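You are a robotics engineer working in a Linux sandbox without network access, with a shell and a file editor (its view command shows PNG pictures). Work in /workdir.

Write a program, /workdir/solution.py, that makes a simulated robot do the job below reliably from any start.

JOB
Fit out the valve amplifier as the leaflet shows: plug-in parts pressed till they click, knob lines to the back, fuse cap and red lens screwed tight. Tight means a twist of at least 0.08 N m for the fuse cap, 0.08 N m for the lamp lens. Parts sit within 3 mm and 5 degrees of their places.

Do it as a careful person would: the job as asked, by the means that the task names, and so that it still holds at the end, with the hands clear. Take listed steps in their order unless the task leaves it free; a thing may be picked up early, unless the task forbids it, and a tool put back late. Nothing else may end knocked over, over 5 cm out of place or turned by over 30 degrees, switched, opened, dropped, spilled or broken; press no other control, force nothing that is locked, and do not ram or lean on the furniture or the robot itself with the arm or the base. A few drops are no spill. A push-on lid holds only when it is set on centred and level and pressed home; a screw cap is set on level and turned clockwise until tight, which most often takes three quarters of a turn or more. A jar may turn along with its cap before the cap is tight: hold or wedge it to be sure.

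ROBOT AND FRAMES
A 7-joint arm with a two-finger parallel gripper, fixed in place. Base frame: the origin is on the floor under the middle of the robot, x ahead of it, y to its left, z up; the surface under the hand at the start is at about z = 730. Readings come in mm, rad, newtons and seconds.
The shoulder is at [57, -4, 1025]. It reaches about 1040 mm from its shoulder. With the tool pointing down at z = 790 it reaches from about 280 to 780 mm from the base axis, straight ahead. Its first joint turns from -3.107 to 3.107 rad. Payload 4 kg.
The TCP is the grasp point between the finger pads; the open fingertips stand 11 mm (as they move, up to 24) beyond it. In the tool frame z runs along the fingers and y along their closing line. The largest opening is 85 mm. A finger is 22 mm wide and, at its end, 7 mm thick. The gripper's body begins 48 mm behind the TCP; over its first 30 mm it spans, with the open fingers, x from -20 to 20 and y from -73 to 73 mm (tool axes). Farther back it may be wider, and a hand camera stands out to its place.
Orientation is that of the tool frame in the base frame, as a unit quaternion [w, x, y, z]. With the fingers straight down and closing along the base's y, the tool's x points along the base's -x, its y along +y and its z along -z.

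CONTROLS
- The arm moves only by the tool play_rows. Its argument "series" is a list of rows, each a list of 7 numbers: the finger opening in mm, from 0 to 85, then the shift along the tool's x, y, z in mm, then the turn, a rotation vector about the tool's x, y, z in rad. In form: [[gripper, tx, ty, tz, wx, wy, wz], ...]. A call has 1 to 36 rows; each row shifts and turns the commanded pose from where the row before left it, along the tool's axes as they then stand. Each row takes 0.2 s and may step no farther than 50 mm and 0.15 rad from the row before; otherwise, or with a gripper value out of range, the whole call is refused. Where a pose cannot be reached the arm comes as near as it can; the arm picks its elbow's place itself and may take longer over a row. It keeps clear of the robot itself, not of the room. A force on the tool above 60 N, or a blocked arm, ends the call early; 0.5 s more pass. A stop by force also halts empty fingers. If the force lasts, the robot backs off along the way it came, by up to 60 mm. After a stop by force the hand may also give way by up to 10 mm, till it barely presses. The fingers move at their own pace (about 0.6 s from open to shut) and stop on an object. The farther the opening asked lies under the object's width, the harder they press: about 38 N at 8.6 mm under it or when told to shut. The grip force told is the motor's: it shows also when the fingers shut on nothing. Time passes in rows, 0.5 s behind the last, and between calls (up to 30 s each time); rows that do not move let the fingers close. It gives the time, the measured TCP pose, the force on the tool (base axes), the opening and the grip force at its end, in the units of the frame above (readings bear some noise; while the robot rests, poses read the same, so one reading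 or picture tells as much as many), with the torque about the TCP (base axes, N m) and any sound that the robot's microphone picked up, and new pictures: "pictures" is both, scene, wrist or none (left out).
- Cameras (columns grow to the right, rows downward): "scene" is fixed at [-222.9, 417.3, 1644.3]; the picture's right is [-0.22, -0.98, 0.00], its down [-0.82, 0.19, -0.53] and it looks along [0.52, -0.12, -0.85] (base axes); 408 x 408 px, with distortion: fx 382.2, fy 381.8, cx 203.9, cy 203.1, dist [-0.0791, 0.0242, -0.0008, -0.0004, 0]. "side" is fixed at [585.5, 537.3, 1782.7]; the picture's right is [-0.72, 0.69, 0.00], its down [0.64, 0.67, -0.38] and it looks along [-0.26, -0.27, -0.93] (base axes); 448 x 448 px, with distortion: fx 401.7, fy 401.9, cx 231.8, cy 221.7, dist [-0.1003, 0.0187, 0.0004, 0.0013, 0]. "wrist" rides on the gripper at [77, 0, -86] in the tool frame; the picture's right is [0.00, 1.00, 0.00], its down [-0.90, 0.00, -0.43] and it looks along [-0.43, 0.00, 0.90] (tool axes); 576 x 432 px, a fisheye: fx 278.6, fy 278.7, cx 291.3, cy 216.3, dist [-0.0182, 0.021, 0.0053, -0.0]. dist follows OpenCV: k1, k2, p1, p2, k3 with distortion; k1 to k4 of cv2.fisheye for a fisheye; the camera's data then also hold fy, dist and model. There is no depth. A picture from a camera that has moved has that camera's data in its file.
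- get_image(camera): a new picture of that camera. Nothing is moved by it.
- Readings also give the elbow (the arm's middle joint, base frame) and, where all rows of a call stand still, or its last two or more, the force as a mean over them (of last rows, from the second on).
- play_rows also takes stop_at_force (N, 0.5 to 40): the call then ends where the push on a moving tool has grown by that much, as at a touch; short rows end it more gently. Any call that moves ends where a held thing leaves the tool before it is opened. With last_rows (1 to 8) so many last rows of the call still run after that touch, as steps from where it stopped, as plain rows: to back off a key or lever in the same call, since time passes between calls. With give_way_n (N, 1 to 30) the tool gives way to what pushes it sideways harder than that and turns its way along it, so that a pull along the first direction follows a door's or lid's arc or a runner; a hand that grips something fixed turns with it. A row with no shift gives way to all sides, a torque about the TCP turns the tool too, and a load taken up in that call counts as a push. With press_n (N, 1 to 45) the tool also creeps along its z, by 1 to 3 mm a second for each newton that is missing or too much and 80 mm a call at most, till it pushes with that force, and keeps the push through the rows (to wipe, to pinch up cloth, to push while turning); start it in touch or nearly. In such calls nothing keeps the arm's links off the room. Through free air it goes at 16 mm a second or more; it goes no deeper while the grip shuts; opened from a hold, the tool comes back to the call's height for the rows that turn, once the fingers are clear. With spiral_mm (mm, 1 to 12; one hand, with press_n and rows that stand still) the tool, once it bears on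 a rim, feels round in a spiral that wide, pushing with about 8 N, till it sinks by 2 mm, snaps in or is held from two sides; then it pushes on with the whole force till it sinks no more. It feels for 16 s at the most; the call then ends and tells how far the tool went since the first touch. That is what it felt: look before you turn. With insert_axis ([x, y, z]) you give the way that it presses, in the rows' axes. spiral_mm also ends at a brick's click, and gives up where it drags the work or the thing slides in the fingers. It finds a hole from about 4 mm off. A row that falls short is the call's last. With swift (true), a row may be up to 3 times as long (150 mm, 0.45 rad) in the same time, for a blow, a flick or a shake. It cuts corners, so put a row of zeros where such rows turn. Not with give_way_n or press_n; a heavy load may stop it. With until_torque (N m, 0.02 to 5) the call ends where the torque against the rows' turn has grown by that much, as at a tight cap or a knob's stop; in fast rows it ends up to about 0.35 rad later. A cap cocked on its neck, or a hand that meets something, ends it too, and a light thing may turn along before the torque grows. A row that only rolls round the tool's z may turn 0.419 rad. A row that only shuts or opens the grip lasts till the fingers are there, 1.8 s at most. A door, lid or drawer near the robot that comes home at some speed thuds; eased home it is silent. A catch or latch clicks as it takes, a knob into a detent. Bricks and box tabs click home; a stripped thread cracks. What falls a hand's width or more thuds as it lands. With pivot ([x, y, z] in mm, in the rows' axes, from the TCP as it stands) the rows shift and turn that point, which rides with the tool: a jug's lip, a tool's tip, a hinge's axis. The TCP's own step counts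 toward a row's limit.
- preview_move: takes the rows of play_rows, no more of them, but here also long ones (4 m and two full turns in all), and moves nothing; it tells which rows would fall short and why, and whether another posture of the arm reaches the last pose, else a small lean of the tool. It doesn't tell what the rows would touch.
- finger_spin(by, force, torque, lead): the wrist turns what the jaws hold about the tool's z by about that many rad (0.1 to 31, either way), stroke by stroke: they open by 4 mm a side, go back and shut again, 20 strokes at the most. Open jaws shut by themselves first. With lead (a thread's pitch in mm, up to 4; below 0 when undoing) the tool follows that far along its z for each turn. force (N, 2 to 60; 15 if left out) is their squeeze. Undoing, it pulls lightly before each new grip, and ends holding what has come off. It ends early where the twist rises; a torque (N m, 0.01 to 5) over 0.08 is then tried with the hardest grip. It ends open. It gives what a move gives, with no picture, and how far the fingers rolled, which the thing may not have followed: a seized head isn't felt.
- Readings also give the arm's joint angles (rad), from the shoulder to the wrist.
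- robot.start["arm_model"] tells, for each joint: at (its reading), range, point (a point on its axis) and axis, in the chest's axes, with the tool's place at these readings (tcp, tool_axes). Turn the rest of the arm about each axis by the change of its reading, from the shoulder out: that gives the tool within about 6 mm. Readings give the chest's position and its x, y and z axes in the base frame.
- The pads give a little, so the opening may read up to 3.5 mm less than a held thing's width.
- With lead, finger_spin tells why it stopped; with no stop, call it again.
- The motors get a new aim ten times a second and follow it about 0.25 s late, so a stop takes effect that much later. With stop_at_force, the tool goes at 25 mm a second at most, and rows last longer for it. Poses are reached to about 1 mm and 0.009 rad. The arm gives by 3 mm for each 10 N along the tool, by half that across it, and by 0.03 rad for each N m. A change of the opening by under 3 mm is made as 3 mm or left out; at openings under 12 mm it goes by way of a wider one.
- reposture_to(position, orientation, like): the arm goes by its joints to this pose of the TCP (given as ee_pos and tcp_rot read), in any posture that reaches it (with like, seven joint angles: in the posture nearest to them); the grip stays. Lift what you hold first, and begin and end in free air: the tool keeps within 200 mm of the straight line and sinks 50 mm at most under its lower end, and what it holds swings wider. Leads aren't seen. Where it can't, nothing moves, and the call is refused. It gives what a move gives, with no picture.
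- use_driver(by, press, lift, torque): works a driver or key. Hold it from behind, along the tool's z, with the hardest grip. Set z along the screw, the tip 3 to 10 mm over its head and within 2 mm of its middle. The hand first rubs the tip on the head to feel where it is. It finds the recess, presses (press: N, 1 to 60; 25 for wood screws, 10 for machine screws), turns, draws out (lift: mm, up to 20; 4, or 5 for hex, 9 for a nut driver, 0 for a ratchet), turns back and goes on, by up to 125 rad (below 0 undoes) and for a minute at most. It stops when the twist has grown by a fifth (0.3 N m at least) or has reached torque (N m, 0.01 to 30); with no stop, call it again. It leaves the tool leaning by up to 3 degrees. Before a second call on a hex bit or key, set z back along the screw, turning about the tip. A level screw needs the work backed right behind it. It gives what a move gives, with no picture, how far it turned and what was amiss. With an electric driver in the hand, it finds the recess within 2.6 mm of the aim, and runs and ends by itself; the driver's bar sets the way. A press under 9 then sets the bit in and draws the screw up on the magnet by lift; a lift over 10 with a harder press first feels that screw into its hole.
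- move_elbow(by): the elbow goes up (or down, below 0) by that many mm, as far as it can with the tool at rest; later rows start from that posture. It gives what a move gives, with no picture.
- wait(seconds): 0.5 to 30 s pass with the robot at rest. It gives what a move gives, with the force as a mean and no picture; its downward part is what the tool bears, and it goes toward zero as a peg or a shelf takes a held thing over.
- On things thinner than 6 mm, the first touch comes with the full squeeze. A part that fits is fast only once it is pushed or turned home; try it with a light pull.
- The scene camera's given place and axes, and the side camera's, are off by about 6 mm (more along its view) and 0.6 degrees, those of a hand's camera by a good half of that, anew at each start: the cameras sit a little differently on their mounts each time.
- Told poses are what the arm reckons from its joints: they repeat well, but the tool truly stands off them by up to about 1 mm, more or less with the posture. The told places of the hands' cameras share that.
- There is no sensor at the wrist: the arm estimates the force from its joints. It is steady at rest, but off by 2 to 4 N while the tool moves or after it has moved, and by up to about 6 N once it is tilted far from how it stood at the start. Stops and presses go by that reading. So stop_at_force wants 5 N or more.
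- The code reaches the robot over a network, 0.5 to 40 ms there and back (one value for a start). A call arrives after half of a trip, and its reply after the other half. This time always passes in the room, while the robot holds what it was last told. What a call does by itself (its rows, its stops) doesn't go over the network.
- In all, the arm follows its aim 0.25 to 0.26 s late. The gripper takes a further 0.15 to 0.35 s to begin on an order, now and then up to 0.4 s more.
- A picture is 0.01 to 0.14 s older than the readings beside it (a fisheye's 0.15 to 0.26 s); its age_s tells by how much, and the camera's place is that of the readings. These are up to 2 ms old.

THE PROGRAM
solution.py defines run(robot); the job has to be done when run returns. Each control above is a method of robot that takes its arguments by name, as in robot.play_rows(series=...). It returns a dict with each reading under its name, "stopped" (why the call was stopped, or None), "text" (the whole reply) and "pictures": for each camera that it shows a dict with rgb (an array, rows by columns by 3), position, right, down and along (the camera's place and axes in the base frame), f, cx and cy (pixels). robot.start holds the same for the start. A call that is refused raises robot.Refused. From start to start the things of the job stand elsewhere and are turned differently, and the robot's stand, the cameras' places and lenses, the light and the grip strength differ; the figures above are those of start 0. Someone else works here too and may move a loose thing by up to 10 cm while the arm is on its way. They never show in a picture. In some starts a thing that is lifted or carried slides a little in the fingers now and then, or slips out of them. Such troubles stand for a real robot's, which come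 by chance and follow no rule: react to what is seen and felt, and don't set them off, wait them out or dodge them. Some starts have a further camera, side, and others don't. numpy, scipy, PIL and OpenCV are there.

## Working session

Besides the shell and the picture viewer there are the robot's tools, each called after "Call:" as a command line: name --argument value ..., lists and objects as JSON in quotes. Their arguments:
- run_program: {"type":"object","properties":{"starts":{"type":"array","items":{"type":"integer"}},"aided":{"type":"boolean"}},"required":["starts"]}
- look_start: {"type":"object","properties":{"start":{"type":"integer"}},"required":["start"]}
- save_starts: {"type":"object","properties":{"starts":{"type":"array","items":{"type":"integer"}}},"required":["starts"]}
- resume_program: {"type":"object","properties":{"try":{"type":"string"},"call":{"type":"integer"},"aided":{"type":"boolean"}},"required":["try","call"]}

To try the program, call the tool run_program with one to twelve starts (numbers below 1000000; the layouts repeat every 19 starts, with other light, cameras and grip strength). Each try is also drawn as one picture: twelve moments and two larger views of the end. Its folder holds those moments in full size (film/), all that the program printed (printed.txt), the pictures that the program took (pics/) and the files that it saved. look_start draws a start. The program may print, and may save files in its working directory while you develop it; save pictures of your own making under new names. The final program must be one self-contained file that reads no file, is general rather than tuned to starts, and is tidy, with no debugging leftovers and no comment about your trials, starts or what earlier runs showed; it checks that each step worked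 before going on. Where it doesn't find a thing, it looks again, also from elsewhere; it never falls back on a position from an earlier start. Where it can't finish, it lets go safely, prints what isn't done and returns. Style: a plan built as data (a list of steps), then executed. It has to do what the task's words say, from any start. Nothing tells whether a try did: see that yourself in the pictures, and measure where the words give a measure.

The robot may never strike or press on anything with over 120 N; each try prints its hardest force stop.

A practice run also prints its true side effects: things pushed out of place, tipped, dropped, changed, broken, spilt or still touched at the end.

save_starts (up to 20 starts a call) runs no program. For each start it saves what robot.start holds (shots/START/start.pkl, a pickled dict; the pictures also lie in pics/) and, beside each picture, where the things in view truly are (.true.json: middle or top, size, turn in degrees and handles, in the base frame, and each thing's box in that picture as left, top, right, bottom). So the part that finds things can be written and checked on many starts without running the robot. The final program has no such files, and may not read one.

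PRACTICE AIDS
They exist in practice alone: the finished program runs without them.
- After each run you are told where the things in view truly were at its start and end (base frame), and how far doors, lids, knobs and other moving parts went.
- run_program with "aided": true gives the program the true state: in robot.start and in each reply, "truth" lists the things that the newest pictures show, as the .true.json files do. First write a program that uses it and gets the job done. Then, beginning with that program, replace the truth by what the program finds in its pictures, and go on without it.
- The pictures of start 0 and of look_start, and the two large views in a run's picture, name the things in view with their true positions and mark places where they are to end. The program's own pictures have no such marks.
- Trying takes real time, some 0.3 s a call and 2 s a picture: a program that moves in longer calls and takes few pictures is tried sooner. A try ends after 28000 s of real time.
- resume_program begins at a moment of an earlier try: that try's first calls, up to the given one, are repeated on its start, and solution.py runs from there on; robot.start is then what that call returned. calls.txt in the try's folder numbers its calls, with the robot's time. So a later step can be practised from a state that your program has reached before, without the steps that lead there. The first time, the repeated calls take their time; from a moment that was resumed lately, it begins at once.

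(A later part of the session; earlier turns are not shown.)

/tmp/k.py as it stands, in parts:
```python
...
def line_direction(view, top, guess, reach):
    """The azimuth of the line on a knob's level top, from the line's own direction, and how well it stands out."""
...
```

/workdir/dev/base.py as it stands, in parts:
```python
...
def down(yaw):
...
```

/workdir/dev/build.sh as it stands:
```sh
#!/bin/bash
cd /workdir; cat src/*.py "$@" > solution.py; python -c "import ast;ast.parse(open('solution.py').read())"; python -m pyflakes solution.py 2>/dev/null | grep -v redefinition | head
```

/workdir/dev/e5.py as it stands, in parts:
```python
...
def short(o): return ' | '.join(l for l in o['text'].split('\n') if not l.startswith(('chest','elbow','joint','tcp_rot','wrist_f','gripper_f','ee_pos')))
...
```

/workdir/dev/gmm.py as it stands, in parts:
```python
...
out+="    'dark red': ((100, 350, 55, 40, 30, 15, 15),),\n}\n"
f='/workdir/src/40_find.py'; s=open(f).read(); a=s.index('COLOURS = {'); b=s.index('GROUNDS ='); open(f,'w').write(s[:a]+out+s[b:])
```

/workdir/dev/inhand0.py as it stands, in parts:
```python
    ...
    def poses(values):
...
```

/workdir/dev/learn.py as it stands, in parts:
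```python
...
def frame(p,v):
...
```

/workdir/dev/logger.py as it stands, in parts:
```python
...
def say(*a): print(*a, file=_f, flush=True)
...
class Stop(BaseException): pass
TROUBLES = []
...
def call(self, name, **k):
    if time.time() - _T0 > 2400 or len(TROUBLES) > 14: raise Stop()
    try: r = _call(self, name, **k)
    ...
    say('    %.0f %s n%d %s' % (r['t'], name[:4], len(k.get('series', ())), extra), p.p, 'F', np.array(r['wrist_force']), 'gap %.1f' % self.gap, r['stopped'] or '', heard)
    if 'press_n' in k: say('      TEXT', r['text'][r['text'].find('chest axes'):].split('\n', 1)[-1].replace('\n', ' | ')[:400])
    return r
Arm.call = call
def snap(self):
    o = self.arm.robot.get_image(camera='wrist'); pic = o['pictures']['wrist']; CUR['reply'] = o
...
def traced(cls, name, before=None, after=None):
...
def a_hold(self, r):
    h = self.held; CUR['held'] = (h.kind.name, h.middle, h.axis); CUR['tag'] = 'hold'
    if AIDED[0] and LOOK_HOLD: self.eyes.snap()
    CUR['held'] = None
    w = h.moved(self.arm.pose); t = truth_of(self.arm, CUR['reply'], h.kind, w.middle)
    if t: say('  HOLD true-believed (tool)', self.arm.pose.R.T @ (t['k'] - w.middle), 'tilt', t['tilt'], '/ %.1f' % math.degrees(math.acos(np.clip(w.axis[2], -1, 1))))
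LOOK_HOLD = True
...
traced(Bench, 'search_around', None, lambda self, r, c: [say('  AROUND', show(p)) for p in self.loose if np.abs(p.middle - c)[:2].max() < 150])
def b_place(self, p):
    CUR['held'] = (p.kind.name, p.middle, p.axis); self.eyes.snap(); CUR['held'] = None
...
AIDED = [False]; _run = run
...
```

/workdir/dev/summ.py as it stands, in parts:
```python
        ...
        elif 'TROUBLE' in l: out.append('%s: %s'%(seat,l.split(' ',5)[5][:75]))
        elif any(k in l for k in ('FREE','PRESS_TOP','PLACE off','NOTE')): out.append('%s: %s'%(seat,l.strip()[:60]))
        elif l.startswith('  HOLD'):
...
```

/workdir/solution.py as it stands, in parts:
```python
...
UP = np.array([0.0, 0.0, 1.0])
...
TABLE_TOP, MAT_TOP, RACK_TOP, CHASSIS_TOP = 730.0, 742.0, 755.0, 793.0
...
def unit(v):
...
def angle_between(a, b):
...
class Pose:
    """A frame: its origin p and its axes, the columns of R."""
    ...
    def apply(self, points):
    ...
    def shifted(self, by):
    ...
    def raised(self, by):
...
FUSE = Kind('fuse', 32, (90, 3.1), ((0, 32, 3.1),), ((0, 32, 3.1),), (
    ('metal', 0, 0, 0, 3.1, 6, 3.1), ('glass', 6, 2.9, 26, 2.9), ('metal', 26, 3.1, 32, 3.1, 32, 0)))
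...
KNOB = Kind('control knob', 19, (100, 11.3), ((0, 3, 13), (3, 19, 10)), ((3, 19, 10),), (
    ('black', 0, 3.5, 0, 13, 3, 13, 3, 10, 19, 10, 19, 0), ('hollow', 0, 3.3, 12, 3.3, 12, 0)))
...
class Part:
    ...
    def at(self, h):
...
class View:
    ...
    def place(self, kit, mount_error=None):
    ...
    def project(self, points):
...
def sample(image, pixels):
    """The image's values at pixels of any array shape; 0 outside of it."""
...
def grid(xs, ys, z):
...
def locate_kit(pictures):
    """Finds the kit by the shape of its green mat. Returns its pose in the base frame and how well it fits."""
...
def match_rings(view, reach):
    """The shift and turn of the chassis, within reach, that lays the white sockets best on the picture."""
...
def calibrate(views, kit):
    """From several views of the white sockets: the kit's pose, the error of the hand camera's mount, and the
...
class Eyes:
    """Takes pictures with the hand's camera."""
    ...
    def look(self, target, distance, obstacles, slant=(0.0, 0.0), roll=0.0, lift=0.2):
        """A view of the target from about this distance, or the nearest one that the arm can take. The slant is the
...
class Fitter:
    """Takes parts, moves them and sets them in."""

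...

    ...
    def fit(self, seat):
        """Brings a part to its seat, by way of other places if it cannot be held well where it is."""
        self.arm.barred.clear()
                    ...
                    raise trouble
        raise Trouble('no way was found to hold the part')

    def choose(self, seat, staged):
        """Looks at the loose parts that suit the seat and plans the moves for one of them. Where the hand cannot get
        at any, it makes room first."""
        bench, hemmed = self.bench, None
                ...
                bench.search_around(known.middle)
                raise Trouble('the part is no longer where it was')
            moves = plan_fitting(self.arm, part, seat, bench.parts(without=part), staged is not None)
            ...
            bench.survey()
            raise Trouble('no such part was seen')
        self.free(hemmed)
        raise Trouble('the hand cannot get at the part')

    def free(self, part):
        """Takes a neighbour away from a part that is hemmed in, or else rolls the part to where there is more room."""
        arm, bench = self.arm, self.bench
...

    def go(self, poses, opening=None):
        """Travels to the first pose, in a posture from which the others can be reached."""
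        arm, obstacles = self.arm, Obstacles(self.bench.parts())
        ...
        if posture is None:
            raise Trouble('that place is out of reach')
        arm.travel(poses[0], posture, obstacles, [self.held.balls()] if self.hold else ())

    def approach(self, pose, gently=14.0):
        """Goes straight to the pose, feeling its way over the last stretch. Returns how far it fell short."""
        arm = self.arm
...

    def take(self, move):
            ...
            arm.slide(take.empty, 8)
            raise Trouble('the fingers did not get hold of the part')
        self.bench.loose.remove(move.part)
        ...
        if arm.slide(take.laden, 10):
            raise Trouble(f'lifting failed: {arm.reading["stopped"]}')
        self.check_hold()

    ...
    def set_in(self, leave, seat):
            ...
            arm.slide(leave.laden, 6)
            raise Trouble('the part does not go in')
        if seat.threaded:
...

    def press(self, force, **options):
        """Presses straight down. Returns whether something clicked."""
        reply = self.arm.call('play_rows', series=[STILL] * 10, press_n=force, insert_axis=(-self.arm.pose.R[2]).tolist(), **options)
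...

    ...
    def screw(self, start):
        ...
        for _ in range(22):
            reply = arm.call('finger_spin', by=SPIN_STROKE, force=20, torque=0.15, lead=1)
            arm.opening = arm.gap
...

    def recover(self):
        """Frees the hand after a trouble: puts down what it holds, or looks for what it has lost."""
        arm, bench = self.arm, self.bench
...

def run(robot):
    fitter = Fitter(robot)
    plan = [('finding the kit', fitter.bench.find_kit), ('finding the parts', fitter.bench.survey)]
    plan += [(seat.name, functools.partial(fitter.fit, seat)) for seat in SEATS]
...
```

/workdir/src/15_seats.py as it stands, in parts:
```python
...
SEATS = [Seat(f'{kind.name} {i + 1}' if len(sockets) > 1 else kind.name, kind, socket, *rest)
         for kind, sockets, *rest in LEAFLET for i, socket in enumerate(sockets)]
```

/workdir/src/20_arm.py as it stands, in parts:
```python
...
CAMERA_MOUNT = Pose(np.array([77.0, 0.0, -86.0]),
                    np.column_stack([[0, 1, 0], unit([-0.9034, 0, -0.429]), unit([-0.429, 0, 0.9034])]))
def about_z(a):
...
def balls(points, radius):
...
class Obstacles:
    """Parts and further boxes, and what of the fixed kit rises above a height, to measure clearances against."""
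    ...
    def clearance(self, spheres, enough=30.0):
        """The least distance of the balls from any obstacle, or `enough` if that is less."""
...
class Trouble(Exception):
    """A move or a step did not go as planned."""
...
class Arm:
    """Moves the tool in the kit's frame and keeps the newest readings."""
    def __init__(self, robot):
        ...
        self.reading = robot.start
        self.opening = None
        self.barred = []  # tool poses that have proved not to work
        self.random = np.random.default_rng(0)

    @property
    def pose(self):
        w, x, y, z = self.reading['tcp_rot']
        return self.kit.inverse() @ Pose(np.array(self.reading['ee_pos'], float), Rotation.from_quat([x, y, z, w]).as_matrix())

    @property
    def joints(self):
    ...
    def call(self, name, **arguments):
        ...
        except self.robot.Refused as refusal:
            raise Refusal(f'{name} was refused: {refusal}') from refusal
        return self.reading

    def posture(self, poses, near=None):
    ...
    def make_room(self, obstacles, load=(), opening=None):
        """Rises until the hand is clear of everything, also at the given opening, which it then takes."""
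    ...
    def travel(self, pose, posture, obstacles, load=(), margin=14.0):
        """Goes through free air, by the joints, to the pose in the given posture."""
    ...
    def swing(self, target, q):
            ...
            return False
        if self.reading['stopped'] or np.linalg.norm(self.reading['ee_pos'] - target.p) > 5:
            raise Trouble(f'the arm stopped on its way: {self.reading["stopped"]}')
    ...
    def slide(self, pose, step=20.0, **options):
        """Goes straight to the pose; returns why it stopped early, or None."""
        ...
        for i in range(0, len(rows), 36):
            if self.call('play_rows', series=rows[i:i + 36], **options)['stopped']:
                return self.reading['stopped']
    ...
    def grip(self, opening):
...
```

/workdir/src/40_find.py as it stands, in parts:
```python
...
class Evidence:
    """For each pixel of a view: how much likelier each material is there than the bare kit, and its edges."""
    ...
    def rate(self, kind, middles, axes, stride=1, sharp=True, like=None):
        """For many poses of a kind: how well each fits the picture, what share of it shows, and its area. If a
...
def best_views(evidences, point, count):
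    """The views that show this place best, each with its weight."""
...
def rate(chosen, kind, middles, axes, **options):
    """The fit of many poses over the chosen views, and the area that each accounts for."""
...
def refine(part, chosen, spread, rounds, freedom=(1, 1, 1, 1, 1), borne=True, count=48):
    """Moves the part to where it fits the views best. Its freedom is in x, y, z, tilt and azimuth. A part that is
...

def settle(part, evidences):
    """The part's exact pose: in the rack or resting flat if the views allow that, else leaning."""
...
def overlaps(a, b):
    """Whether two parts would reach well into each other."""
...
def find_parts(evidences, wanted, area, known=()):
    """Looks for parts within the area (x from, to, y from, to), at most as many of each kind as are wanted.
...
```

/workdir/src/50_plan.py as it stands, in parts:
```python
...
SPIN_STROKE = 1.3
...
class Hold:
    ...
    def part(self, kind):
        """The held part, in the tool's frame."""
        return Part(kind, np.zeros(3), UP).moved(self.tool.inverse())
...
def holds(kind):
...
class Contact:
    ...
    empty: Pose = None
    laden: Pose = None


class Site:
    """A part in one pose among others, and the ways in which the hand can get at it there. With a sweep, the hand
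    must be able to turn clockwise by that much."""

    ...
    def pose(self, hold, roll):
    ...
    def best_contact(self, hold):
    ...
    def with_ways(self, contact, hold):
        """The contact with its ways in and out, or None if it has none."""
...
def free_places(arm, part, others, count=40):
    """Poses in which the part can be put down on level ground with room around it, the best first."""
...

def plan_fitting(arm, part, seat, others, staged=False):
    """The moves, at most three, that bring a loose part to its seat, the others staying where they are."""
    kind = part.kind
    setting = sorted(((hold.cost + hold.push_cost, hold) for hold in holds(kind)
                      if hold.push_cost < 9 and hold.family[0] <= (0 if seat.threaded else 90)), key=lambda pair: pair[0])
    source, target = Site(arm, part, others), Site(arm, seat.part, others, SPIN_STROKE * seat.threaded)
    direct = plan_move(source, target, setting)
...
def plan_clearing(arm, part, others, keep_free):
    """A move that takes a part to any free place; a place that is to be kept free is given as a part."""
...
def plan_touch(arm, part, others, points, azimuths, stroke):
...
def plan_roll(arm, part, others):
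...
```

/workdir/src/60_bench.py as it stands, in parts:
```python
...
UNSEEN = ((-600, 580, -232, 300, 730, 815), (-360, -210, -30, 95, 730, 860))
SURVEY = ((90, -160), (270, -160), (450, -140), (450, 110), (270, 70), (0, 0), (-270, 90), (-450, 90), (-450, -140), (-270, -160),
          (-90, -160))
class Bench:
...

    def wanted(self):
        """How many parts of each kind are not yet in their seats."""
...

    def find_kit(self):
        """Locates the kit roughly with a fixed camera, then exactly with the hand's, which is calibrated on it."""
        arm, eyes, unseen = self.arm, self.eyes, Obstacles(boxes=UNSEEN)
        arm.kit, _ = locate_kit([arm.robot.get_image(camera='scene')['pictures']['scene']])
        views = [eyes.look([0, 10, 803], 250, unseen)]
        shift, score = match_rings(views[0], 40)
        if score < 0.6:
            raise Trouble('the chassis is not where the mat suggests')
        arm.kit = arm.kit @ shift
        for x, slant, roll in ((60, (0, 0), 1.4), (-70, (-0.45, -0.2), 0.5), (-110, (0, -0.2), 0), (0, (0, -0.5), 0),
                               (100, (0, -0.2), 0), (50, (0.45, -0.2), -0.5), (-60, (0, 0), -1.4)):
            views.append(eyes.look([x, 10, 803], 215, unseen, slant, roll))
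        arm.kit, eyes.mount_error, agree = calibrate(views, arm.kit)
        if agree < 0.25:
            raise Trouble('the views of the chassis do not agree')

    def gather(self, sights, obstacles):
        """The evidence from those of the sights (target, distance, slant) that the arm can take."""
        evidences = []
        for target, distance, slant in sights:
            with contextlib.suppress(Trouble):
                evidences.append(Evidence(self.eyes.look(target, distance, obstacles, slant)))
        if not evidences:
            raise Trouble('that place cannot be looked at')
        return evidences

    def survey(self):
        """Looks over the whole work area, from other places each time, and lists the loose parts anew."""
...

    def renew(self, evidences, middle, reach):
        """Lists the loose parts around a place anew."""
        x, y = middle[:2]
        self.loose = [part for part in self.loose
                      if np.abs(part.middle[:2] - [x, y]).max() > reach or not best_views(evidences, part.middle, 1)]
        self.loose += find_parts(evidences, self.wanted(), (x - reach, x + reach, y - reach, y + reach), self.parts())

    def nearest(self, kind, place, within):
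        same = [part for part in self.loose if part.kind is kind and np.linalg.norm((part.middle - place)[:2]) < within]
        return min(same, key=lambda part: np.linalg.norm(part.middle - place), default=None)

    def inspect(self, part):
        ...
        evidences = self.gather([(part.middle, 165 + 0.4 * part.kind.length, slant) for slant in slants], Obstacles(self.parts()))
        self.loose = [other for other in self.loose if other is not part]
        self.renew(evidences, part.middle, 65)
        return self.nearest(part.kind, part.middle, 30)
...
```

```bash
cd /workdir; grep -h -B3 -A12 "PRESS_TOP" runs/019_start14/log.txt | cut -c1-210 | grep -v "repo\|TEXT" | grep "press_n\|PRESS\|SEATED\|==" | head -30; grep -h "press_n" runs/019_start{5,10,14}/log.txt | grep -v snap | cut -c1-200 | head -50
```

```text
    1014 play n10 press_n=20 [-77.9   3.3 881.2] F [-3.8 -5.8 20.9] gap 0.0  heard: snap
  PRESS_TOP True
  SEATED valve shield 2 (array([0.8, 0.7, 0. ]), 0, -128.0)
== valve shield 3 real 1369 cpu 122
    1254 play n10 press_n=20 [132.6 -67.1 843.7] F [-2.9 -1.  19.2] gap 0.0  heard: snap
  PRESS_TOP True
  SEATED pilot lamp (array([ 0.5, -0.1,  1. ]), 0, 15.0)
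== fuse real 1544 cpu 142
    1342 play n10 press_n=35 [138.6 -10.9 847.9] F [-10.   -4.4  34.8] gap 0.0  
  PRESS_TOP False
  SEATED fuse (array([0.4, 0.4, 0. ]), 0, -44.0)
== lamp lens real 1613 cpu 148
    1163 play n10 press_n=7 [144.8 -55.7 828.3] F [0.6 2.  5.9] gap 10.5  
    1250 play n10 press_n=7 [138.4 -13.6 839.6] F [ 0.3  0.7 -0.4] gap 6.3 stopped in row 10: it sank and bears again, or is held from two sides; the commanded pose is now the measured one 
    1264 play n10 press_n=20 [138.1 -10.7 848.7] F [-4.5 -1.9 21.4] gap 0.0  
    1266 play n10 press_n=35 [138.2 -10.4 848.5] F [-8.7 -4.  35.4] gap 0.0  
    1337 play n10 press_n=6 [132.4 -68.2 826.3] F [-1.7 -1.8  6.8] gap 22.9  
    1711 play n10 press_n=6 [138.4 -12.2 838.6] F [ 0.   0.5 -0.2] gap 22.1 stopped in row 10: it sank and bears again, or is held from two sides; the commanded pose is now the measured one 
    2057 play n10 press_n=18 [-28.1 -60.5 826.5] F [6.5 2.2 6.8] gap 19.9  
    2135 play n10 press_n=18 [ 21.8 -58.9 826.5] F [0.5 0.6 1.9] gap 19.9 stopped in row 10: it sank and bears again, or is held from two sides; the commanded pose is now the measured one 
    848 play n10 press_n=18 [-138.9   -4.4  822.4] F [-1.6 -2.7  8.7] gap 28.1  
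    956 play n10 press_n=18 [-94.3   1.2 869.4] F [ 1.  -0.5  7.5] gap 28.1  
    1053 play n10 press_n=18 [-28.2 -11.3 838.7] F [-3.1 -2.4  8. ] gap 28.1  
    1217 play n10 press_n=7 [152.5 -62.9 826.8] F [-1.4 -1.8  4.7] gap 10.4  
    1306 play n10 press_n=7 [138.2 -12.9 839.4] F [ 0.1  0.7 -1.3] gap 6.5 stopped in row 10: it sank and bears again, or is held from two sides; the commanded pose is now the measured one 
    1318 play n10 press_n=20 [138.9 -11.  848.7] F [-4.5 -3.9 19.9] gap 0.0  
    1321 play n10 press_n=35 [139.  -10.8 848.6] F [-9.6 -6.6 35.3] gap 0.0  
    1394 play n10 press_n=6 [132.  -67.  827.6] F [-0.2  0.6  1.8] gap 22.7  
    1604 play n10 press_n=6 [137.3 -12.1 848.3] F [0.4 0.6 0.2] gap 21.6 stopped in row 10: it sank and bears again, or is held from two sides; the commanded pose is now the measured one 
    987 play n10 press_n=18 [-76.8 -11.8 824.3] F [-0.9 -1.  10. ] gap 28.2  
    1239 play n10 press_n=7 [152.8 -74.1 823.9] F [6.4 5.8 8.3] gap 10.2  
    1328 play n10 press_n=7 [138.7 -12.8 839.1] F [ 1.5 -0.6  1.7] gap 6.4 stopped in row 10: it sank and bears again, or is held from two sides; the commanded pose is now the measured one 
    1340 play n10 press_n=20 [138.4 -11.1 848.1] F [-3.9 -2.2 18. ] gap 0.0  
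    1342 play n10 press_n=35 [138.6 -10.9 847.9] F [-10.   -4.4  34.8] gap 0.0  
    1473 play n10 press_n=6 [132.3 -67.8 827.1] F [ 0.1 -4.   6.1] gap 22.4  
    1684 play n10 press_n=6 [137.2 -12.3 837.9] F [ 0.6 -1.4 -0.1] gap 22.1 stopped in row 10: it sank and bears again, or is held from two sides; the commanded pose is now the measured one 
```

```bash
cd /workdir; export OMP_NUM_THREADS=1; python - <<'E'
def sub(f,a,b,n=1):
    s=open(f).read(); assert s.count(a)>=1,(f,a); open(f,'w').write(s.replace(a,b) if n==0 else s.replace(a,b,n))
# arm
sub('src/20_arm.py',"        self.opening = None\n","        self.opening = None\n        self.clicks = 0\n")
sub('src/20_arm.py',"from refusal\n        return self.reading","from refusal\n        self.clicks += 'snap' in self.reading['text']\n        return self.reading")
sub('src/20_arm.py',"np.linalg.norm(self.reading['ee_pos'] - target.p) > 5:","np.linalg.norm(self.reading['ee_pos'] - target.p) > 10:")
# line direction
sub('src/40_find.py','''def settle(part, evidences):''','''def line_direction(view, top, guess, reach):
    """The exact azimuth of the line on a knob's level top, whose middle is known to within reach, and how well
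    the line stands out."""
    grey = view.rgb.mean(axis=2)
    face = grid(np.arange(2.0 - reach, 8.1 + reach, 0.25), np.arange(-2.5 - reach, 2.6 + reach, 0.25), 0)

    def trace(azimuth):
        patch = sample(grey, view.project(top + face @ about_z(azimuth).T))
        ridge = np.minimum(patch[6:-6] - patch[12:], patch[6:-6] - patch[:-12])
        bars = np.lib.stride_tricks.sliding_window_view(ridge, 25, axis=1)
        strength = (bars.mean(axis=2) - 0.5 * bars.std(axis=2))[4:-4]
        row, column = np.unravel_index(strength.argmax(), strength.shape)
        return strength.max(), patch[row + 4:row + 17, column:column + 25]

    azimuth = max(guess + np.radians(np.arange(-24, 25, 4)), key=lambda a: trace(a)[0])
    for _ in range(3):
        bar = trace(azimuth)[1]
        weight = np.maximum(bar - (0.7 * np.maximum(bar[0], bar[-1]) + 0.3 * bar.max(axis=0)), 0) + 1e-6
        azimuth += np.polyfit(np.arange(25), np.arange(13) @ weight / weight.sum(axis=0), 1)[0]
    return azimuth, trace(azimuth)[0]


def settle(part, evidences):''')
# plan
sub('src/50_plan.py','''    setting = sorted(((hold.cost + hold.push_cost, hold) for hold in holds(kind)
                      if hold.push_cost < 9 and hold.family[0] <= (0 if seat.threaded else 90)), key=lambda pair: pair[0])
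''','''    setting = setting_holds(seat)
''')
sub('src/50_plan.py','''def plan_fitting(''','''def setting_holds(seat):
    """The holds in which a part can be set in: a cap from straight above, a knob with its line in the camera's view."""
    def suits(hold):
        return (hold.push_cost < 9 and hold.family[0] <= (0 if seat.threaded else 90)
                and (seat.kind is not KNOB or angle_between(hold.tool.apply(CAMERA_MOUNT.p), UP) < 1))
    return sorted(((hold.cost + hold.push_cost, hold) for hold in holds(seat.kind) if suits(hold)), key=lambda pair: pair[0])


def plan_fitting(''')
sub('src/50_plan.py','''    kind = part.kind
    setting = setting_holds(seat)
''','''    kind, setting = part.kind, setting_holds(seat)
''')
sub('src/50_plan.py','''    laden: Pose = None

''','''    laden: Pose = None

    def moved(self, by):
        return replace(self, pose=by @ self.pose, empty=by @ self.empty, laden=by @ self.laden)

''')
# bench
s=open('src/60_bench.py').read()
a=s.index("    def find_kit"); b=s.index("    def gather")
s=s[:a]+'''    def find_kit(self):
        """Locates the kit, with other cameras if the first does not serve."""
        fixed = [name for name in ('scene', 'side') if name in self.arm.robot.start['pictures']]
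        for cameras in (['scene'], [*fixed, 'wrist'], fixed[-1:], ['wrist']):
            pictures = [self.arm.robot.get_image(camera=name)['pictures'][name] for name in cameras]
            self.arm.kit = locate_kit(pictures)[0]
            with contextlib.suppress(Trouble):
                return self.measure_kit()
        raise Trouble('the amplifier was not found')

    def measure_kit(self):
        """Measures the kit's exact pose with the hand's camera, which is calibrated on it."""
        arm, eyes, unseen = self.arm, self.eyes, Obstacles(boxes=UNSEEN)
        views = [eyes.look([0, 10, 803], 250, unseen)]
        shift, score = match_rings(views[0], 40)
        if score < 0.6:
            raise Trouble('the chassis is not where the mat suggests')
        arm.kit = arm.kit @ shift
        for x, slant, roll in CHASSIS_SIGHTS:
            with contextlib.suppress(Trouble):
                views.append(eyes.look([x, 10, 803], 215, unseen, slant, roll))
        kit, mount_error, agree = calibrate(views, arm.kit)
        if len(views) < 5 or agree < 0.25:
            raise Trouble('the views of the chassis do not agree')
        arm.kit, eyes.mount_error = kit, mount_error

'''+s[b:]
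s=s.replace('''SURVEY = (''','''CHASSIS_SIGHTS = ((60, (0, 0), 1.4), (-70, (-0.45, -0.2), 0.5), (-110, (0, -0.2), 0), (0, (0, -0.5), 0), (100, (0, -0.2), 0),
                  (50, (0.45, -0.2), -0.5), (-60, (0, 0), -1.4))  # x, slant, roll
SURVEY = (''')
a=s.index("    def renew"); b=s.index("    def nearest")
s=s[:a]+'''    def renew(self, evidences, middle, reach):
        """Lists the loose parts around a place anew. One that is not seen again stays listed, as doubtful, unless
        something else is in its place."""
        x, y = middle[:2]
        old = [part for part in self.loose if np.abs(part.middle[:2] - [x, y]).max() < reach and best_views(evidences, part.middle, 1)]
        self.loose = [part for part in self.loose if part not in old]
        new = find_parts(evidences, self.wanted(), (x - reach, x + reach, y - reach, y + reach), self.parts())
        self.loose += new + [replace(part, score=0.7 * part.score) for part in old if not any(overlaps(part, other) for other in new)]

'''+s[b:]
open('src/60_bench.py','w').write(s)
E
cat > src/70_fit.py <<'E'


# ---------------------------------------------------------------- handling the parts

STILL = [0.0] * 7
TROUBLES_PER_PART = 12
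TIGHT_TORQUE, THREAD_PITCH, LEAST_TURNS = 0.15, 1.0, 2.2


class Fitter:
    """Takes parts, moves them and sets them in."""

    def __init__(self, robot):
        self.arm = Arm(robot)
        self.eyes = Eyes(self.arm)
        self.bench = Bench(self.arm, self.eyes)
        self.move = None     # the move whose part is in the hand
        self.doubted = None  # the last part that a glance did not find in its place

    @property
    def held(self):
        """The held part, in the tool's frame."""
        return self.move.hold.part(self.move.part.kind)

    @property
    def load(self):
        return [self.held.balls()] if self.move else []

    def fit(self, seat):
        """Brings a part to its seat, by way of other places if it cannot be held well where it is."""
        self.arm.barred.clear()
        troubles, staged = [], None
        for _ in range(3 * TROUBLES_PER_PART):
            try:
                moves = self.choose(seat, staged, len(troubles))
                self.take(moves[0])
                if len(moves) == 1:
                    return self.set_in(moves[0].leave, seat)
                staged = self.set_down(moves[0].leave)
            except Trouble as trouble:
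                troubles.append(trouble)
                staged = None
                with contextlib.suppress(Trouble):
                    self.recover()
                if self.move or len(troubles) == TROUBLES_PER_PART:
                    raise
        raise Trouble('no way was found to hold the part')

    def choose(self, seat, staged, troubles):
        """Looks at the loose parts that suit the seat and plans the moves for one of them. Where the hand cannot get
        at any, it makes room first. After several troubles it looks over everything again."""
        bench, hemmed = self.bench, None
        if not any(part.kind is seat.kind for part in bench.loose) or (troubles % 5 == 4 and not staged):
            bench.survey()
        for known in [staged] if staged else sorted((p for p in bench.loose if p.kind is seat.kind), key=lambda p: -p.score):
            part = bench.inspect(known)
            if part is None:
                bench.search_around(known.middle)
                raise Trouble('the part is no longer where it was')
            moves = plan_fitting(self.arm, part, seat, bench.parts(without=part), staged is not None)
            if moves:
                return moves
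            hemmed = part
        if hemmed is None:
            raise Trouble('no such part was seen')
        self.free(hemmed)
        raise Trouble('the hand cannot get at the part')

    def free(self, part):
        """Takes a neighbour away from a part that is hemmed in, or else rolls the part to where there is more room."""
        arm, bench = self.arm, self.bench
        outline = Obstacles([part], above=math.inf)
        gaps = {other: outline.clearance(other.balls(), 99) for other in bench.loose if other is not part}
        for other in sorted((other for other in gaps if gaps[other] < 18), key=gaps.get):
            if plan_clearing(arm, other, bench.parts(without=other), part):
                other = bench.inspect(other)
                move = other and plan_clearing(arm, other, bench.parts(without=other), part)
                if move:
                    self.take(move)
                    self.set_down(move.leave)
                return
        roll = plan_roll(arm, part, bench.parts(without=part))
        if roll:
            contact, stroke = roll
            self.go([contact.empty, contact.pose], 0)
            arm.slide(contact.pose.raised(5), 10, stop_at_force=12)
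            arm.slide(contact.pose.raised(-3), 0.7, stop_at_force=5)
            arm.slide(arm.pose.shifted(stroke), 1.5, stop_at_force=14)
            arm.slide(arm.pose.raised(4), 1)
            arm.slide(arm.pose.shifted(contact.empty.p - contact.pose.p), 10)

    def go(self, poses, opening=None):
        """Travels to the first pose, in a posture from which the others can be reached."""
        arm, obstacles = self.arm, Obstacles(self.bench.parts())
        arm.make_room(obstacles, self.load, opening)
        posture, _ = arm.posture(poses, arm.joints)
        if posture is None:
            raise Trouble('that place is out of reach')
        arm.travel(poses[0], posture, obstacles, self.load)

    def approach(self, pose, gently=14.0):
        """Goes straight to the pose, feeling its way over the last stretch. Returns how far it fell short."""
        arm = self.arm
        way = arm.pose.p - pose.p
        if np.linalg.norm(way) > gently + 6 and arm.slide(pose.shifted(unit(way) * gently), 12, stop_at_force=12):
            return np.linalg.norm(arm.pose.p - pose.p)
        if not arm.slide(pose, 4, stop_at_force=10) and np.linalg.norm(arm.pose.p - pose.p) > 0.4:
            arm.slide(pose, stop_at_force=10)
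        return np.linalg.norm(arm.pose.p - pose.p)

    def take(self, move, glance=True):
        """Grips the move's part and lifts it."""
        arm, take = self.arm, move.take
        self.go([take.empty, take.pose, take.laden], take.opening)
        if glance:
            self.check_place(move.part)
        reached = self.approach(take.pose) < 3
        if reached:
            arm.grip(0)
        if not reached or not -4.5 < arm.gap - move.hold.width < 2:
            arm.barred.append(take.pose)
            arm.grip(max(take.opening, arm.gap + 4) if reached else take.opening)
            arm.slide(take.empty, 8)
            raise Trouble('the fingers did not get hold of the part')
        self.bench.forget(move.part)
        self.move = move
        if arm.slide(take.laden, 10):
            raise Trouble(f'lifting failed: {arm.reading["stopped"]}')
        self.check_hold()

    def check_place(self, part):
        """Makes sure, just before the hand closes in, that the part has not been moved."""
        if self.doubted and np.linalg.norm(self.doubted.middle - part.middle) < 3:
            return
        evidence = Evidence(self.eyes.snap())
        seen = evidence.rate(part.kind, part.middle[None], part.axis[None])[1][0]
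        if seen > 0.5 and refine(part, [(evidence, 1.0)], 0.8, 3, (1, 1, 0, 0, 0), borne=False).score < 0.3 * part.score:
            self.doubted = part
            raise Trouble('the part seems to have been moved')

    def check_hold(self):
        if abs(self.arm.gap - self.move.hold.width) > 4.5:
            raise Trouble('the part has slipped')

    def carry(self, leave):
        self.go([leave.laden, leave.pose, leave.empty])
        self.check_hold()

    def let_go(self, leave):
        arm = self.arm
        arm.grip(leave.opening)
        self.move = None
        arm.slide(arm.pose.shifted(leave.empty.p - leave.pose.p), 10)

    def set_down(self, leave):
        """Puts the held part down at a free place. Returns the part."""
        self.go([leave.laden, leave.pose, leave.empty])
        self.approach(leave.pose.raised(0.3))
        part = self.held.moved(self.arm.pose)
        self.bench.loose.append(part)
        self.let_go(leave)
        return part

    def set_in(self, leave, seat):
        """Sets the held part in its seat and makes it fast. One that does not get fast is taken out again."""
        arm, move = self.arm, self.move
        self.carry(leave)
        if seat.kind is KNOB:
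            leave = self.line_up(leave, seat)
        clicks = arm.clicks
        self.approach(leave.pose.raised(seat.entry - seat.home + 3), 6)
        for spiral in (3, 5):
            self.press(seat.push, spiral_mm=spiral)
            if arm.clicks > clicks or arm.pose.p[2] - leave.pose.p[2] < 5:
                break
        else:
            arm.slide(arm.pose.raised(leave.laden.p[2] - arm.pose.p[2]), 6)
            raise Trouble('the part does not go in')
        if seat.clicks and arm.clicks == clicks:
            self.press(seat.push)
        fast = self.screw(leave.pose) if seat.threaded else arm.clicks > clicks
        self.let_go(leave)
        part = self.bench.seated[seat] = seat.part
        if not fast and (seat.threaded or not self.press_top(seat)):
            del self.bench.seated[seat]
            self.bench.loose.append(part)
            self.take(replace(move, part=part, take=leave), glance=False)
            raise Trouble('the part did not get fast')

    def line_up(self, leave, seat):
        """Looks at the held knob. Returns the contact, turned so that the line will point to the back."""
        top = self.held.moved(self.arm.pose).at(KNOB.length)
        azimuth, strength = line_direction(self.eyes.snap(), top, seat.part.line, 4)
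        if strength < 12:
            raise Trouble("the knob's line does not show")
        spin = self.arm.pose.R @ leave.pose.R.T
        spin = about_z(seat.part.line - azimuth + math.atan2(spin[1, 0], spin[0, 0]))
        return leave.moved(Pose(seat.part.middle - spin @ seat.part.middle, spin))

    def press(self, force, **options):
        """Presses straight down."""
        self.arm.call('play_rows', series=[STILL] * 10, press_n=force, insert_axis=(-self.arm.pose.R[2]).tolist(), **options)

    def press_top(self, seat):
        """Presses on a part that stands in its seat with the shut fingertips. Returns whether it clicked or, if it
        is not made to, whether its top is at the right height."""
        arm, part = self.arm, self.bench.seated[seat]
        top, clicks = part.at(seat.kind.length), arm.clicks
        contact = plan_touch(arm, part, self.bench.parts(without=part), [top], np.arange(12) * math.pi / 6, -2 * UP)
        if contact is None:
            return False
        self.go([contact.empty, contact.pose], 0)
        self.approach(contact.pose.raised(5), 6)
        self.press(20 if seat.clicks else 10)
        if seat.clicks and arm.clicks == clicks and abs(arm.pose.p[2] - contact.pose.p[2]) < 5:
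            self.press(35)
        level = abs(arm.pose.p[2] - contact.pose.p[2]) < 3
        arm.slide(contact.empty, 8)
        return arm.clicks > clicks if seat.clicks else level

    def spin(self, start, by, **options):
        """One stroke of turning a cap, within the sweep that begins at the start pose. Returns how far the
        fingers went and whether the twist stopped them."""
        arm = self.arm
        arm.slide(Pose(arm.pose.p, start.R @ about_z(max(-by, 0))))
        reply = arm.call('finger_spin', by=by, force=20, lead=math.copysign(THREAD_PITCH, by), **options)
        arm.opening = arm.gap
        return abs(reply['fingers rolled']), 'twist' in (reply['stopped'] or '')

    def screw(self, start):
        """Turns a cap until it stops twice in a row. Returns whether it is tight; one that jams early is undone."""
        total, stopped = 0.0, False
        while total < 5 * 2 * math.pi:
            was_stopped, (rolled, stopped) = stopped, self.spin(start, SPIN_STROKE, torque=TIGHT_TORQUE)
            total += max(rolled, 0.1)
            if was_stopped and stopped and rolled < 0.4:
                break
        if stopped and total > LEAST_TURNS * 2 * math.pi:
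            return True
        for _ in range(math.ceil(total / SPIN_STROKE) if stopped else 0):
            self.spin(start, -SPIN_STROKE)
            if self.arm.gap < self.move.hold.width + 2:
                break
        return False

    def recover(self):
        """Frees the hand after a trouble: puts down what it holds, or looks for what it has lost."""
        arm, bench = self.arm, self.bench
        if self.move is None:
            return
        arm.call('play_rows', series=[STILL] * 4)
        arm.opening = 0.0
        part, hold = self.held.moved(arm.pose), self.move.hold
        sites = (Site(arm, place, bench.parts()) for place in free_places(arm, part, bench.parts(), 60))
        leaves = (site.with_ways(site.best_contact(hold), hold) for site in sites if site.best_contact(hold))
        for leave in itertools.chain(itertools.islice(filter(None, leaves), 4), [self.move.take]):
            if arm.gap < 3:
                self.move = None
                bench.search_around(arm.pose.p)
                return
            with contextlib.suppress(Trouble):
                self.set_down(leave)
                return
            arm.call('play_rows', series=[STILL] * 4)

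    def clear_off(self):
        """Lowers anything that is still held until it bears and lets it go; then takes the hand well away."""
        arm = self.arm
        if self.move:
            arm.slide(arm.pose.raised(TABLE_TOP - arm.pose.p[2]), 4, stop_at_force=6)
            arm.grip(arm.gap + 10)
            self.move = None
        arm.make_room(Obstacles(self.bench.parts()))
        arm.slide(arm.pose.raised(max(0, 950 - arm.pose.p[2])), stop_at_force=15)


def run(robot):
    fitter = Fitter(robot)
    plan = [('finding the kit', fitter.bench.find_kit), ('finding the parts', fitter.bench.survey),
            *((f'fitting {seat.name}', functools.partial(fitter.fit, seat)) for seat in SEATS)]
    for done, (name, step) in enumerate(plan):
        try:
            step()
        except Trouble as trouble:
            print(f'Stopped at {name}: {trouble}. Not done: {", ".join(left for left, _ in plan[done:])}.')
            break
    with contextlib.suppress(Trouble):
        fitter.clear_off()
E
python - <<'E'
def sub(f,a,b):
    s=open(f).read(); assert s.count(a)>=1,(f,a); open(f,'w').write(s.replace(a,b,1))
sub('src/15_seats.py','''    @property
    def part(self):''','''    @property
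    def clicks(self):
        return not self.threaded and self.kind is not FUSE

    @property
    def part(self):''')
sub('src/60_bench.py','''    def wanted(self):''','''    def forget(self, part):
        self.loose = [other for other in self.loose if other is not part]

    def wanted(self):''')
sub('src/60_bench.py','''        self.loose = [other for other in self.loose if other is not part]
        self.renew(''','''        self.forget(part)
        self.renew(''')
s=open('dev/logger.py').read()
s=s.replace("if time.time() - _T0 > 2400 or len(TROUBLES) > 14: raise Stop()","if time.time() - _T0 > 4500 or len(TROUBLES) > 24: raise Stop()")
s=s.replace("""    if 'press_n' in k: say('      TEXT', r['text'][r['text'].find('chest axes'):].split('\\n', 1)[-1].replace('\\n', ' | ')[:400])\n""","""    if name == 'finger_spin': say('      rolled', r.get('fingers rolled'))\n""")
a=s.index("def b_place"); b=s.index("AIDED = ")
s=s[:a]+'''def b_place(self, p): CUR['held'] = (p.kind.name, p.middle, p.axis)
def a_place(self, r, p): CUR['held'] = None
traced(Fitter, 'check_place', b_place, a_place)
traced(Fitter, 'line_up', None, lambda self, r, leave, seat: say('  LINE_UP %.1f' % math.degrees(Rotation.from_matrix(r.pose.R @ leave.pose.R.T).as_rotvec()[2])))
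traced(Fitter, 'screw', None, lambda self, r, s: say('  SCREW', r))
'''+s[b:]
s=s.replace("if AIDED[0] and LOOK_HOLD: self.eyes.snap()","if AIDED[0]: self.eyes.snap()")
s=s.replace("    if t: say('  HOLD","    if t and AIDED[0]: say('  HOLD")
open('dev/logger.py','w').write(s)
s=open('dev/summ.py').read()
s=s.replace("('FREE','PRESS_TOP','PLACE off','NOTE')","('FREE','PRESS_TOP False','SCREW False','NOTE')")
open('dev/summ.py','w').write(s)
E
grep -rn "fingers rolled\|'strokes'" dev/*.py runs/01[0-3]*/solution.py | head -5; dev/build.sh dev/logger.py
```

```text
dev/logger.py:23:    if name == 'finger_spin': say('      rolled', r.get('fingers rolled'))
```

```bash
cd /workdir; export OMP_NUM_THREADS=1; python - <<'E'
def sub(f,a,b):
    s=open(f).read(); assert s.count(a)>=1,(f,a); open(f,'w').write(s.replace(a,b,1))
sub('src/60_bench.py','''        self.forget(part)
        self.renew(''','''        while self.nearest(part.kind, part.middle, 30):
            self.forget(self.nearest(part.kind, part.middle, 30))
        self.renew(''')
E
dev/build.sh dev/logger.py
```

```text
(no output)
```

Call:
run_program --starts '[0,4,1,11]' --aided true

```text
start 0: the program ran to its end; ended at 923 s after 454 calls; force stops 0; side effects: none; picture: runs/020_start0/film.png
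truly, at the start (base frame, mm): fuse middle [68.0, 486.0, 758.0], turned -45.0 degrees; small valve middle [222.0, 307.0, 752.0], turned 103.0 degrees; valve shield middle [614.0, 277.0, 756.0], turned -85.0 degrees; small valve middle [126.0, 329.0, 749.0], turned -78.0 degrees; valve shield middle [334.0, 190.0, 756.0], turned 142.0 degrees; small valve middle [189.0, 400.0, 752.0], turned -46.0 degrees; valve shield middle [439.0, 35.0, 756.0], turned 133.0 degrees; power valve middle [334.0, 640.0, 758.0], turned -61.0 degrees; power valve middle [274.0, 491.0, 758.0], turned 109.0 degrees; rectifier valve middle [266.0, 678.0, 762.0], turned 27.0 degrees; smoothing capacitor middle [650.0, 220.0, 760.0], turned -116.0 degrees; smoothing capacitor middle [748.0, 135.0, 747.0], turned -142.0 degrees; pilot lamp middle [136.0, 377.0, 748.0], turned 11.0 degrees; fuse cap middle [590.0, 67.0, 753.0], turned -45.0 degrees; lamp lens middle [593.0, -67.0, 742.0], turned 31.0 degrees; control knob middle [464.0, 99.0, 751.0], turned -20.0 degrees
truly, at the end (base frame, mm): small valve middle [222.0, 307.0, 752.0], turned 103.0 degrees; valve shield middle [614.0, 277.0, 756.0], turned -85.0 degrees; small valve middle [126.0, 329.0, 749.0], turned -78.0 degrees; valve shield middle [334.0, 190.0, 756.0], turned 142.0 degrees; small valve middle [189.0, 400.0, 752.0], turned -46.0 degrees; valve shield middle [439.0, 35.0, 756.0], turned 133.0 degrees; power valve middle [423.0, 336.0, 841.0], turned -63.0 degrees; power valve middle [272.0, 498.0, 758.0], turned 136.0 degrees; rectifier valve middle [483.0, 362.0, 849.0], turned -149.0 degrees; smoothing capacitor middle [443.0, 401.0, 820.0], turned -94.0 degrees; smoothing capacitor middle [406.0, 438.0, 821.0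], turned -26.0 degrees; pilot lamp middle [136.0, 377.0, 748.0], turned 11.0 degrees; fuse cap middle [590.0, 67.0, 753.0], turned -45.0 degrees; lamp lens middle [593.0, -67.0, 742.0], turned 31.0 degrees; control knob middle [464.0, 99.0, 751.0], turned -20.0 degrees; control knob middle [503.0, 60.0, 751.0], turned -85.0 degrees
Stopped at fitting power valve 2: the hand cannot get at the part. Not done: fitting power valve 2, fitting small valve 1, fitting small valve 2, fitting small valve 3, fitting valve shield 1, fitting valve shield 2, fitting valve shield 3, fitting pilot lamp, fitting fuse, fitting lamp lens, fitting fuse cap, fitting control knob 1, fitting control knob 2, fitting control knob 3, fitting control knob 4, fitting control knob 5.
troubles 12

start 4: the program ran to its end; ended at 855 s after 400 calls; force stops 0; side effects: none; picture: runs/020_start4/film.png
truly, at the start (base frame, mm): fuse middle [442.0, 495.0, 758.0], turned -90.0 degrees; small valve middle [582.0, 570.0, 740.0], turned 91.0 degrees; valve shield middle [631.0, -50.0, 756.0], turned 2.0 degrees; small valve middle [742.0, 471.0, 752.0], turned -61.0 degrees; valve shield middle [702.0, -130.0, 756.0], turned 69.0 degrees; small valve middle [475.0, 614.0, 741.0], turned -90.0 degrees; valve shield middle [560.0, -181.0, 756.0], turned 76.0 degrees; power valve middle [575.0, 500.0, 790.0], turned -90.0 degrees; power valve middle [602.0, 354.0, 758.0], turned 9.0 degrees; rectifier valve middle [648.0, 458.0, 799.0], turned -90.0 degrees; smoothing capacitor middle [628.0, -119.0, 760.0], turned -83.0 degrees; smoothing capacitor middle [656.0, -195.0, 759.0], turned 159.0 degrees; pilot lamp middle [390.0, 409.0, 748.0], turned -108.0 degrees;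 fuse cap middle [515.0, -170.0, 753.0], turned -90.0 degrees; lamp lens middle [448.0, -170.0, 757.0], turned -90.0 degrees; control knob middle [448.0, -58.0, 751.0], turned -65.0 degrees
truly, at the end (base frame, mm): small valve middle [582.0, 570.0, 740.0], turned 91.0 degrees; valve shield middle [631.0, -50.0, 756.0], turned 2.0 degrees; small valve middle [742.0, 471.0, 752.0], turned -61.0 degrees; valve shield middle [702.0, -130.0, 756.0], turned 69.0 degrees; small valve middle [475.0, 614.0, 741.0], turned -90.0 degrees; valve shield middle [560.0, -181.0, 756.0], turned 76.0 degrees; power valve middle [587.0, 138.0, 841.0], turned 88.0 degrees; power valve middle [604.0, 359.0, 758.0], turned 90.0 degrees; rectifier valve middle [647.0, 114.0, 849.0], turned 0.0 degrees; smoothing capacitor middle [647.0, 170.0, 820.0], turned -93.0 degrees; smoothing capacitor middle [647.0, 222.0, 821.0], turned -49.0 degrees; pilot lamp middle [390.0, 409.0, 748.0], turned -108.0 degrees; fuse cap middle [515.0, -170.0, 753.0], turned -90.0 degrees; lamp lens middle [448.0, -170.0, 757.0], turned -90.0 degrees; control knob middle [448.0, -58.0, 751.0], turned -65.0 degrees; control knob middle [448.0, -114.0, 751.0], turned -130.0 degrees
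Stopped at fitting power valve 2: the hand cannot get at the part. Not done: fitting power valve 2, fitting small valve 1, fitting small valve 2, fitting small valve 3, fitting valve shield 1, fitting valve shield 2, fitting valve shield 3, fitting pilot lamp, fitting fuse, fitting lamp lens, fitting fuse cap, fitting control knob 1, fitting control knob 2, fitting control knob 3, fitting control knob 4, fitting control knob 5.
troubles 12

start 1: the program ran to its end; ended at 942 s after 511 calls; force stops 0; side effects: none; picture: runs/020_start1/film.png
truly, at the start (base frame, mm): fuse middle [174.0, 521.0, 758.0], turned -45.0 degrees; small valve middle [72.0, 519.0, 740.0], turned -174.0 degrees; valve shield middle [713.0, 329.0, 756.0], turned -53.0 degrees; small valve middle [101.0, 626.0, 741.0], turned 128.0 degrees; valve shield middle [680.0, 289.0, 756.0], turned -115.0 degrees; small valve middle [312.0, 732.0, 752.0], turned 66.0 degrees; valve shield middle [742.0, -60.0, 744.0], turned -52.0 degrees; power valve middle [391.0, 712.0, 758.0], turned 93.0 degrees; power valve middle [325.0, 559.0, 790.0], turned -45.0 degrees; rectifier valve middle [346.0, 641.0, 799.0], turned -45.0 degrees; smoothing capacitor middle [651.0, 230.0, 760.0], turned 149.0 degrees; smoothing capacitor middle [814.0, 274.0, 760.0], turned -152.0 degrees; pilot lamp middle [372.0, 521.0, 748.0], turned -85.0 degrees; fuse cap middle [723.0, 98.0, 753.0], turned -57.0 degrees; lamp lens middle [643.0, 57.0, 754.0], turned -70.0 degrees; control knob middle [570.0, 135.0, 751.0], turned -20.0 degrees
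truly, at the end (base frame, mm): fuse middle [174.0, 521.0, 758.0], turned -45.0 degrees; small valve middle [72.0, 519.0, 740.0], turned -174.0 degrees; valve shield middle [713.0, 329.0, 756.0], turned -53.0 degrees; small valve middle [101.0, 626.0, 741.0], turned 128.0 degrees; valve shield middle [680.0, 289.0, 756.0], turned -115.0 degrees; small valve middle [415.0, 485.0, 823.0], turned 141.0 degrees; valve shield middle [742.0, -60.0, 744.0], turned -52.0 degrees; power valve middle [569.0, 332.0, 841.0], turned -99.0 degrees; power valve middle [529.0, 371.0, 841.0], turned -16.0 degrees; rectifier valve middle [589.0, 397.0, 849.0], turned 15.0 degrees; smoothing capacitor middle [549.0, 437.0, 820.0], turned -68.0 degrees; smoothing capacitor middle [513.0, 473.0, 821.0], turned -111.0 degrees; pilot lamp middle [372.0, 521.0, 748.0], turned -85.0 degrees; fuse cap middle [723.0, 98.0, 753.0], turned -57.0 degrees; lamp lens middle [643.0, 57.0, 754.0], turned -70.0 degrees; control knob middle [570.0, 135.0, 751.0], turned -20.0 degrees
Stopped at fitting small valve 2: the part is no longer where it was. Not done: fitting small valve 2, fitting small valve 3, fitting valve shield 1, fitting valve shield 2, fitting valve shield 3, fitting pilot lamp, fitting fuse, fitting lamp lens, fitting fuse cap, fitting control knob 1, fitting control knob 2, fitting control knob 3, fitting control knob 4, fitting control knob 5.
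troubles 13

start 11: the program ran to its end; ended at 2007 s after 978 calls; force stops 0; side effects: none; picture: runs/020_start11/film.png
truly, at the start (base frame, mm): fuse middle [139.0, 486.0, 758.0], turned -45.0 degrees; small valve middle [160.0, 611.0, 740.0], turned 137.0 degrees; valve shield middle [629.0, 191.0, 774.0], turned -45.0 degrees; small valve middle [266.0, 423.0, 753.0], turned -42.0 degrees; valve shield middle [668.0, 152.0, 774.0], turned -45.0 degrees; small valve middle [262.0, 718.0, 740.0], turned 126.0 degrees; valve shield middle [837.0, 2.0, 744.0], turned -40.0 degrees; power valve middle [387.0, 662.0, 758.0], turned -155.0 degrees; power valve middle [290.0, 523.0, 790.0], turned -45.0 degrees; rectifier valve middle [311.0, 605.0, 799.0], turned -45.0 degrees; smoothing capacitor middle [673.0, 224.0, 759.0], turned 84.0 degrees; smoothing capacitor middle [781.0, 241.0, 759.0], turned 85.0 degrees; pilot lamp middle [252.0, 378.0, 748.0], turned -164.0 degrees; fuse cap middle [677.0, 74.0, 753.0], turned 92.0 degrees; lamp lens middle [621.0, -8.0, 753.0], turned 136.0 degrees; control knob middle [535.0, 99.0, 751.0], turned -20.0 degrees
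truly, at the end (base frame, mm): small valve middle [381.0, 450.0, 824.0], turned 83.0 degrees; valve shield middle [381.0, 449.0, 826.0], turned -91.0 degrees; small valve middle [451.0, 379.0, 823.0], turned -119.0 degrees; valve shield middle [416.0, 414.0, 826.0], turned -103.0 degrees; small valve middle [416.0, 414.0, 823.0], turned 122.0 degrees; valve shield middle [452.0, 379.0, 826.0], turned 38.0 degrees; power valve middle [494.0, 336.0, 841.0], turned -75.0 degrees; power valve middle [534.0, 297.0, 841.0], turned 90.0 degrees; rectifier valve middle [553.0, 362.0, 849.0], turned 14.0 degrees; smoothing capacitor middle [514.0, 401.0, 821.0], turned -91.0 degrees; smoothing capacitor middle [477.0, 438.0, 820.0], turned 116.0 degrees; pilot lamp middle [515.0, 216.0, 808.0], turned -13.0 degrees; fuse cap middle [559.0, 251.0, 818.0], turned 109.0 degrees; lamp lens middle [515.0, 216.0, 813.0], turned 5.0 degrees; control knob middle [373.0, 370.0, 805.0], turned -46.0 degrees; control knob middle [337.0, 405.0, 805.0], turned -46.0 degrees
troubles 2
```

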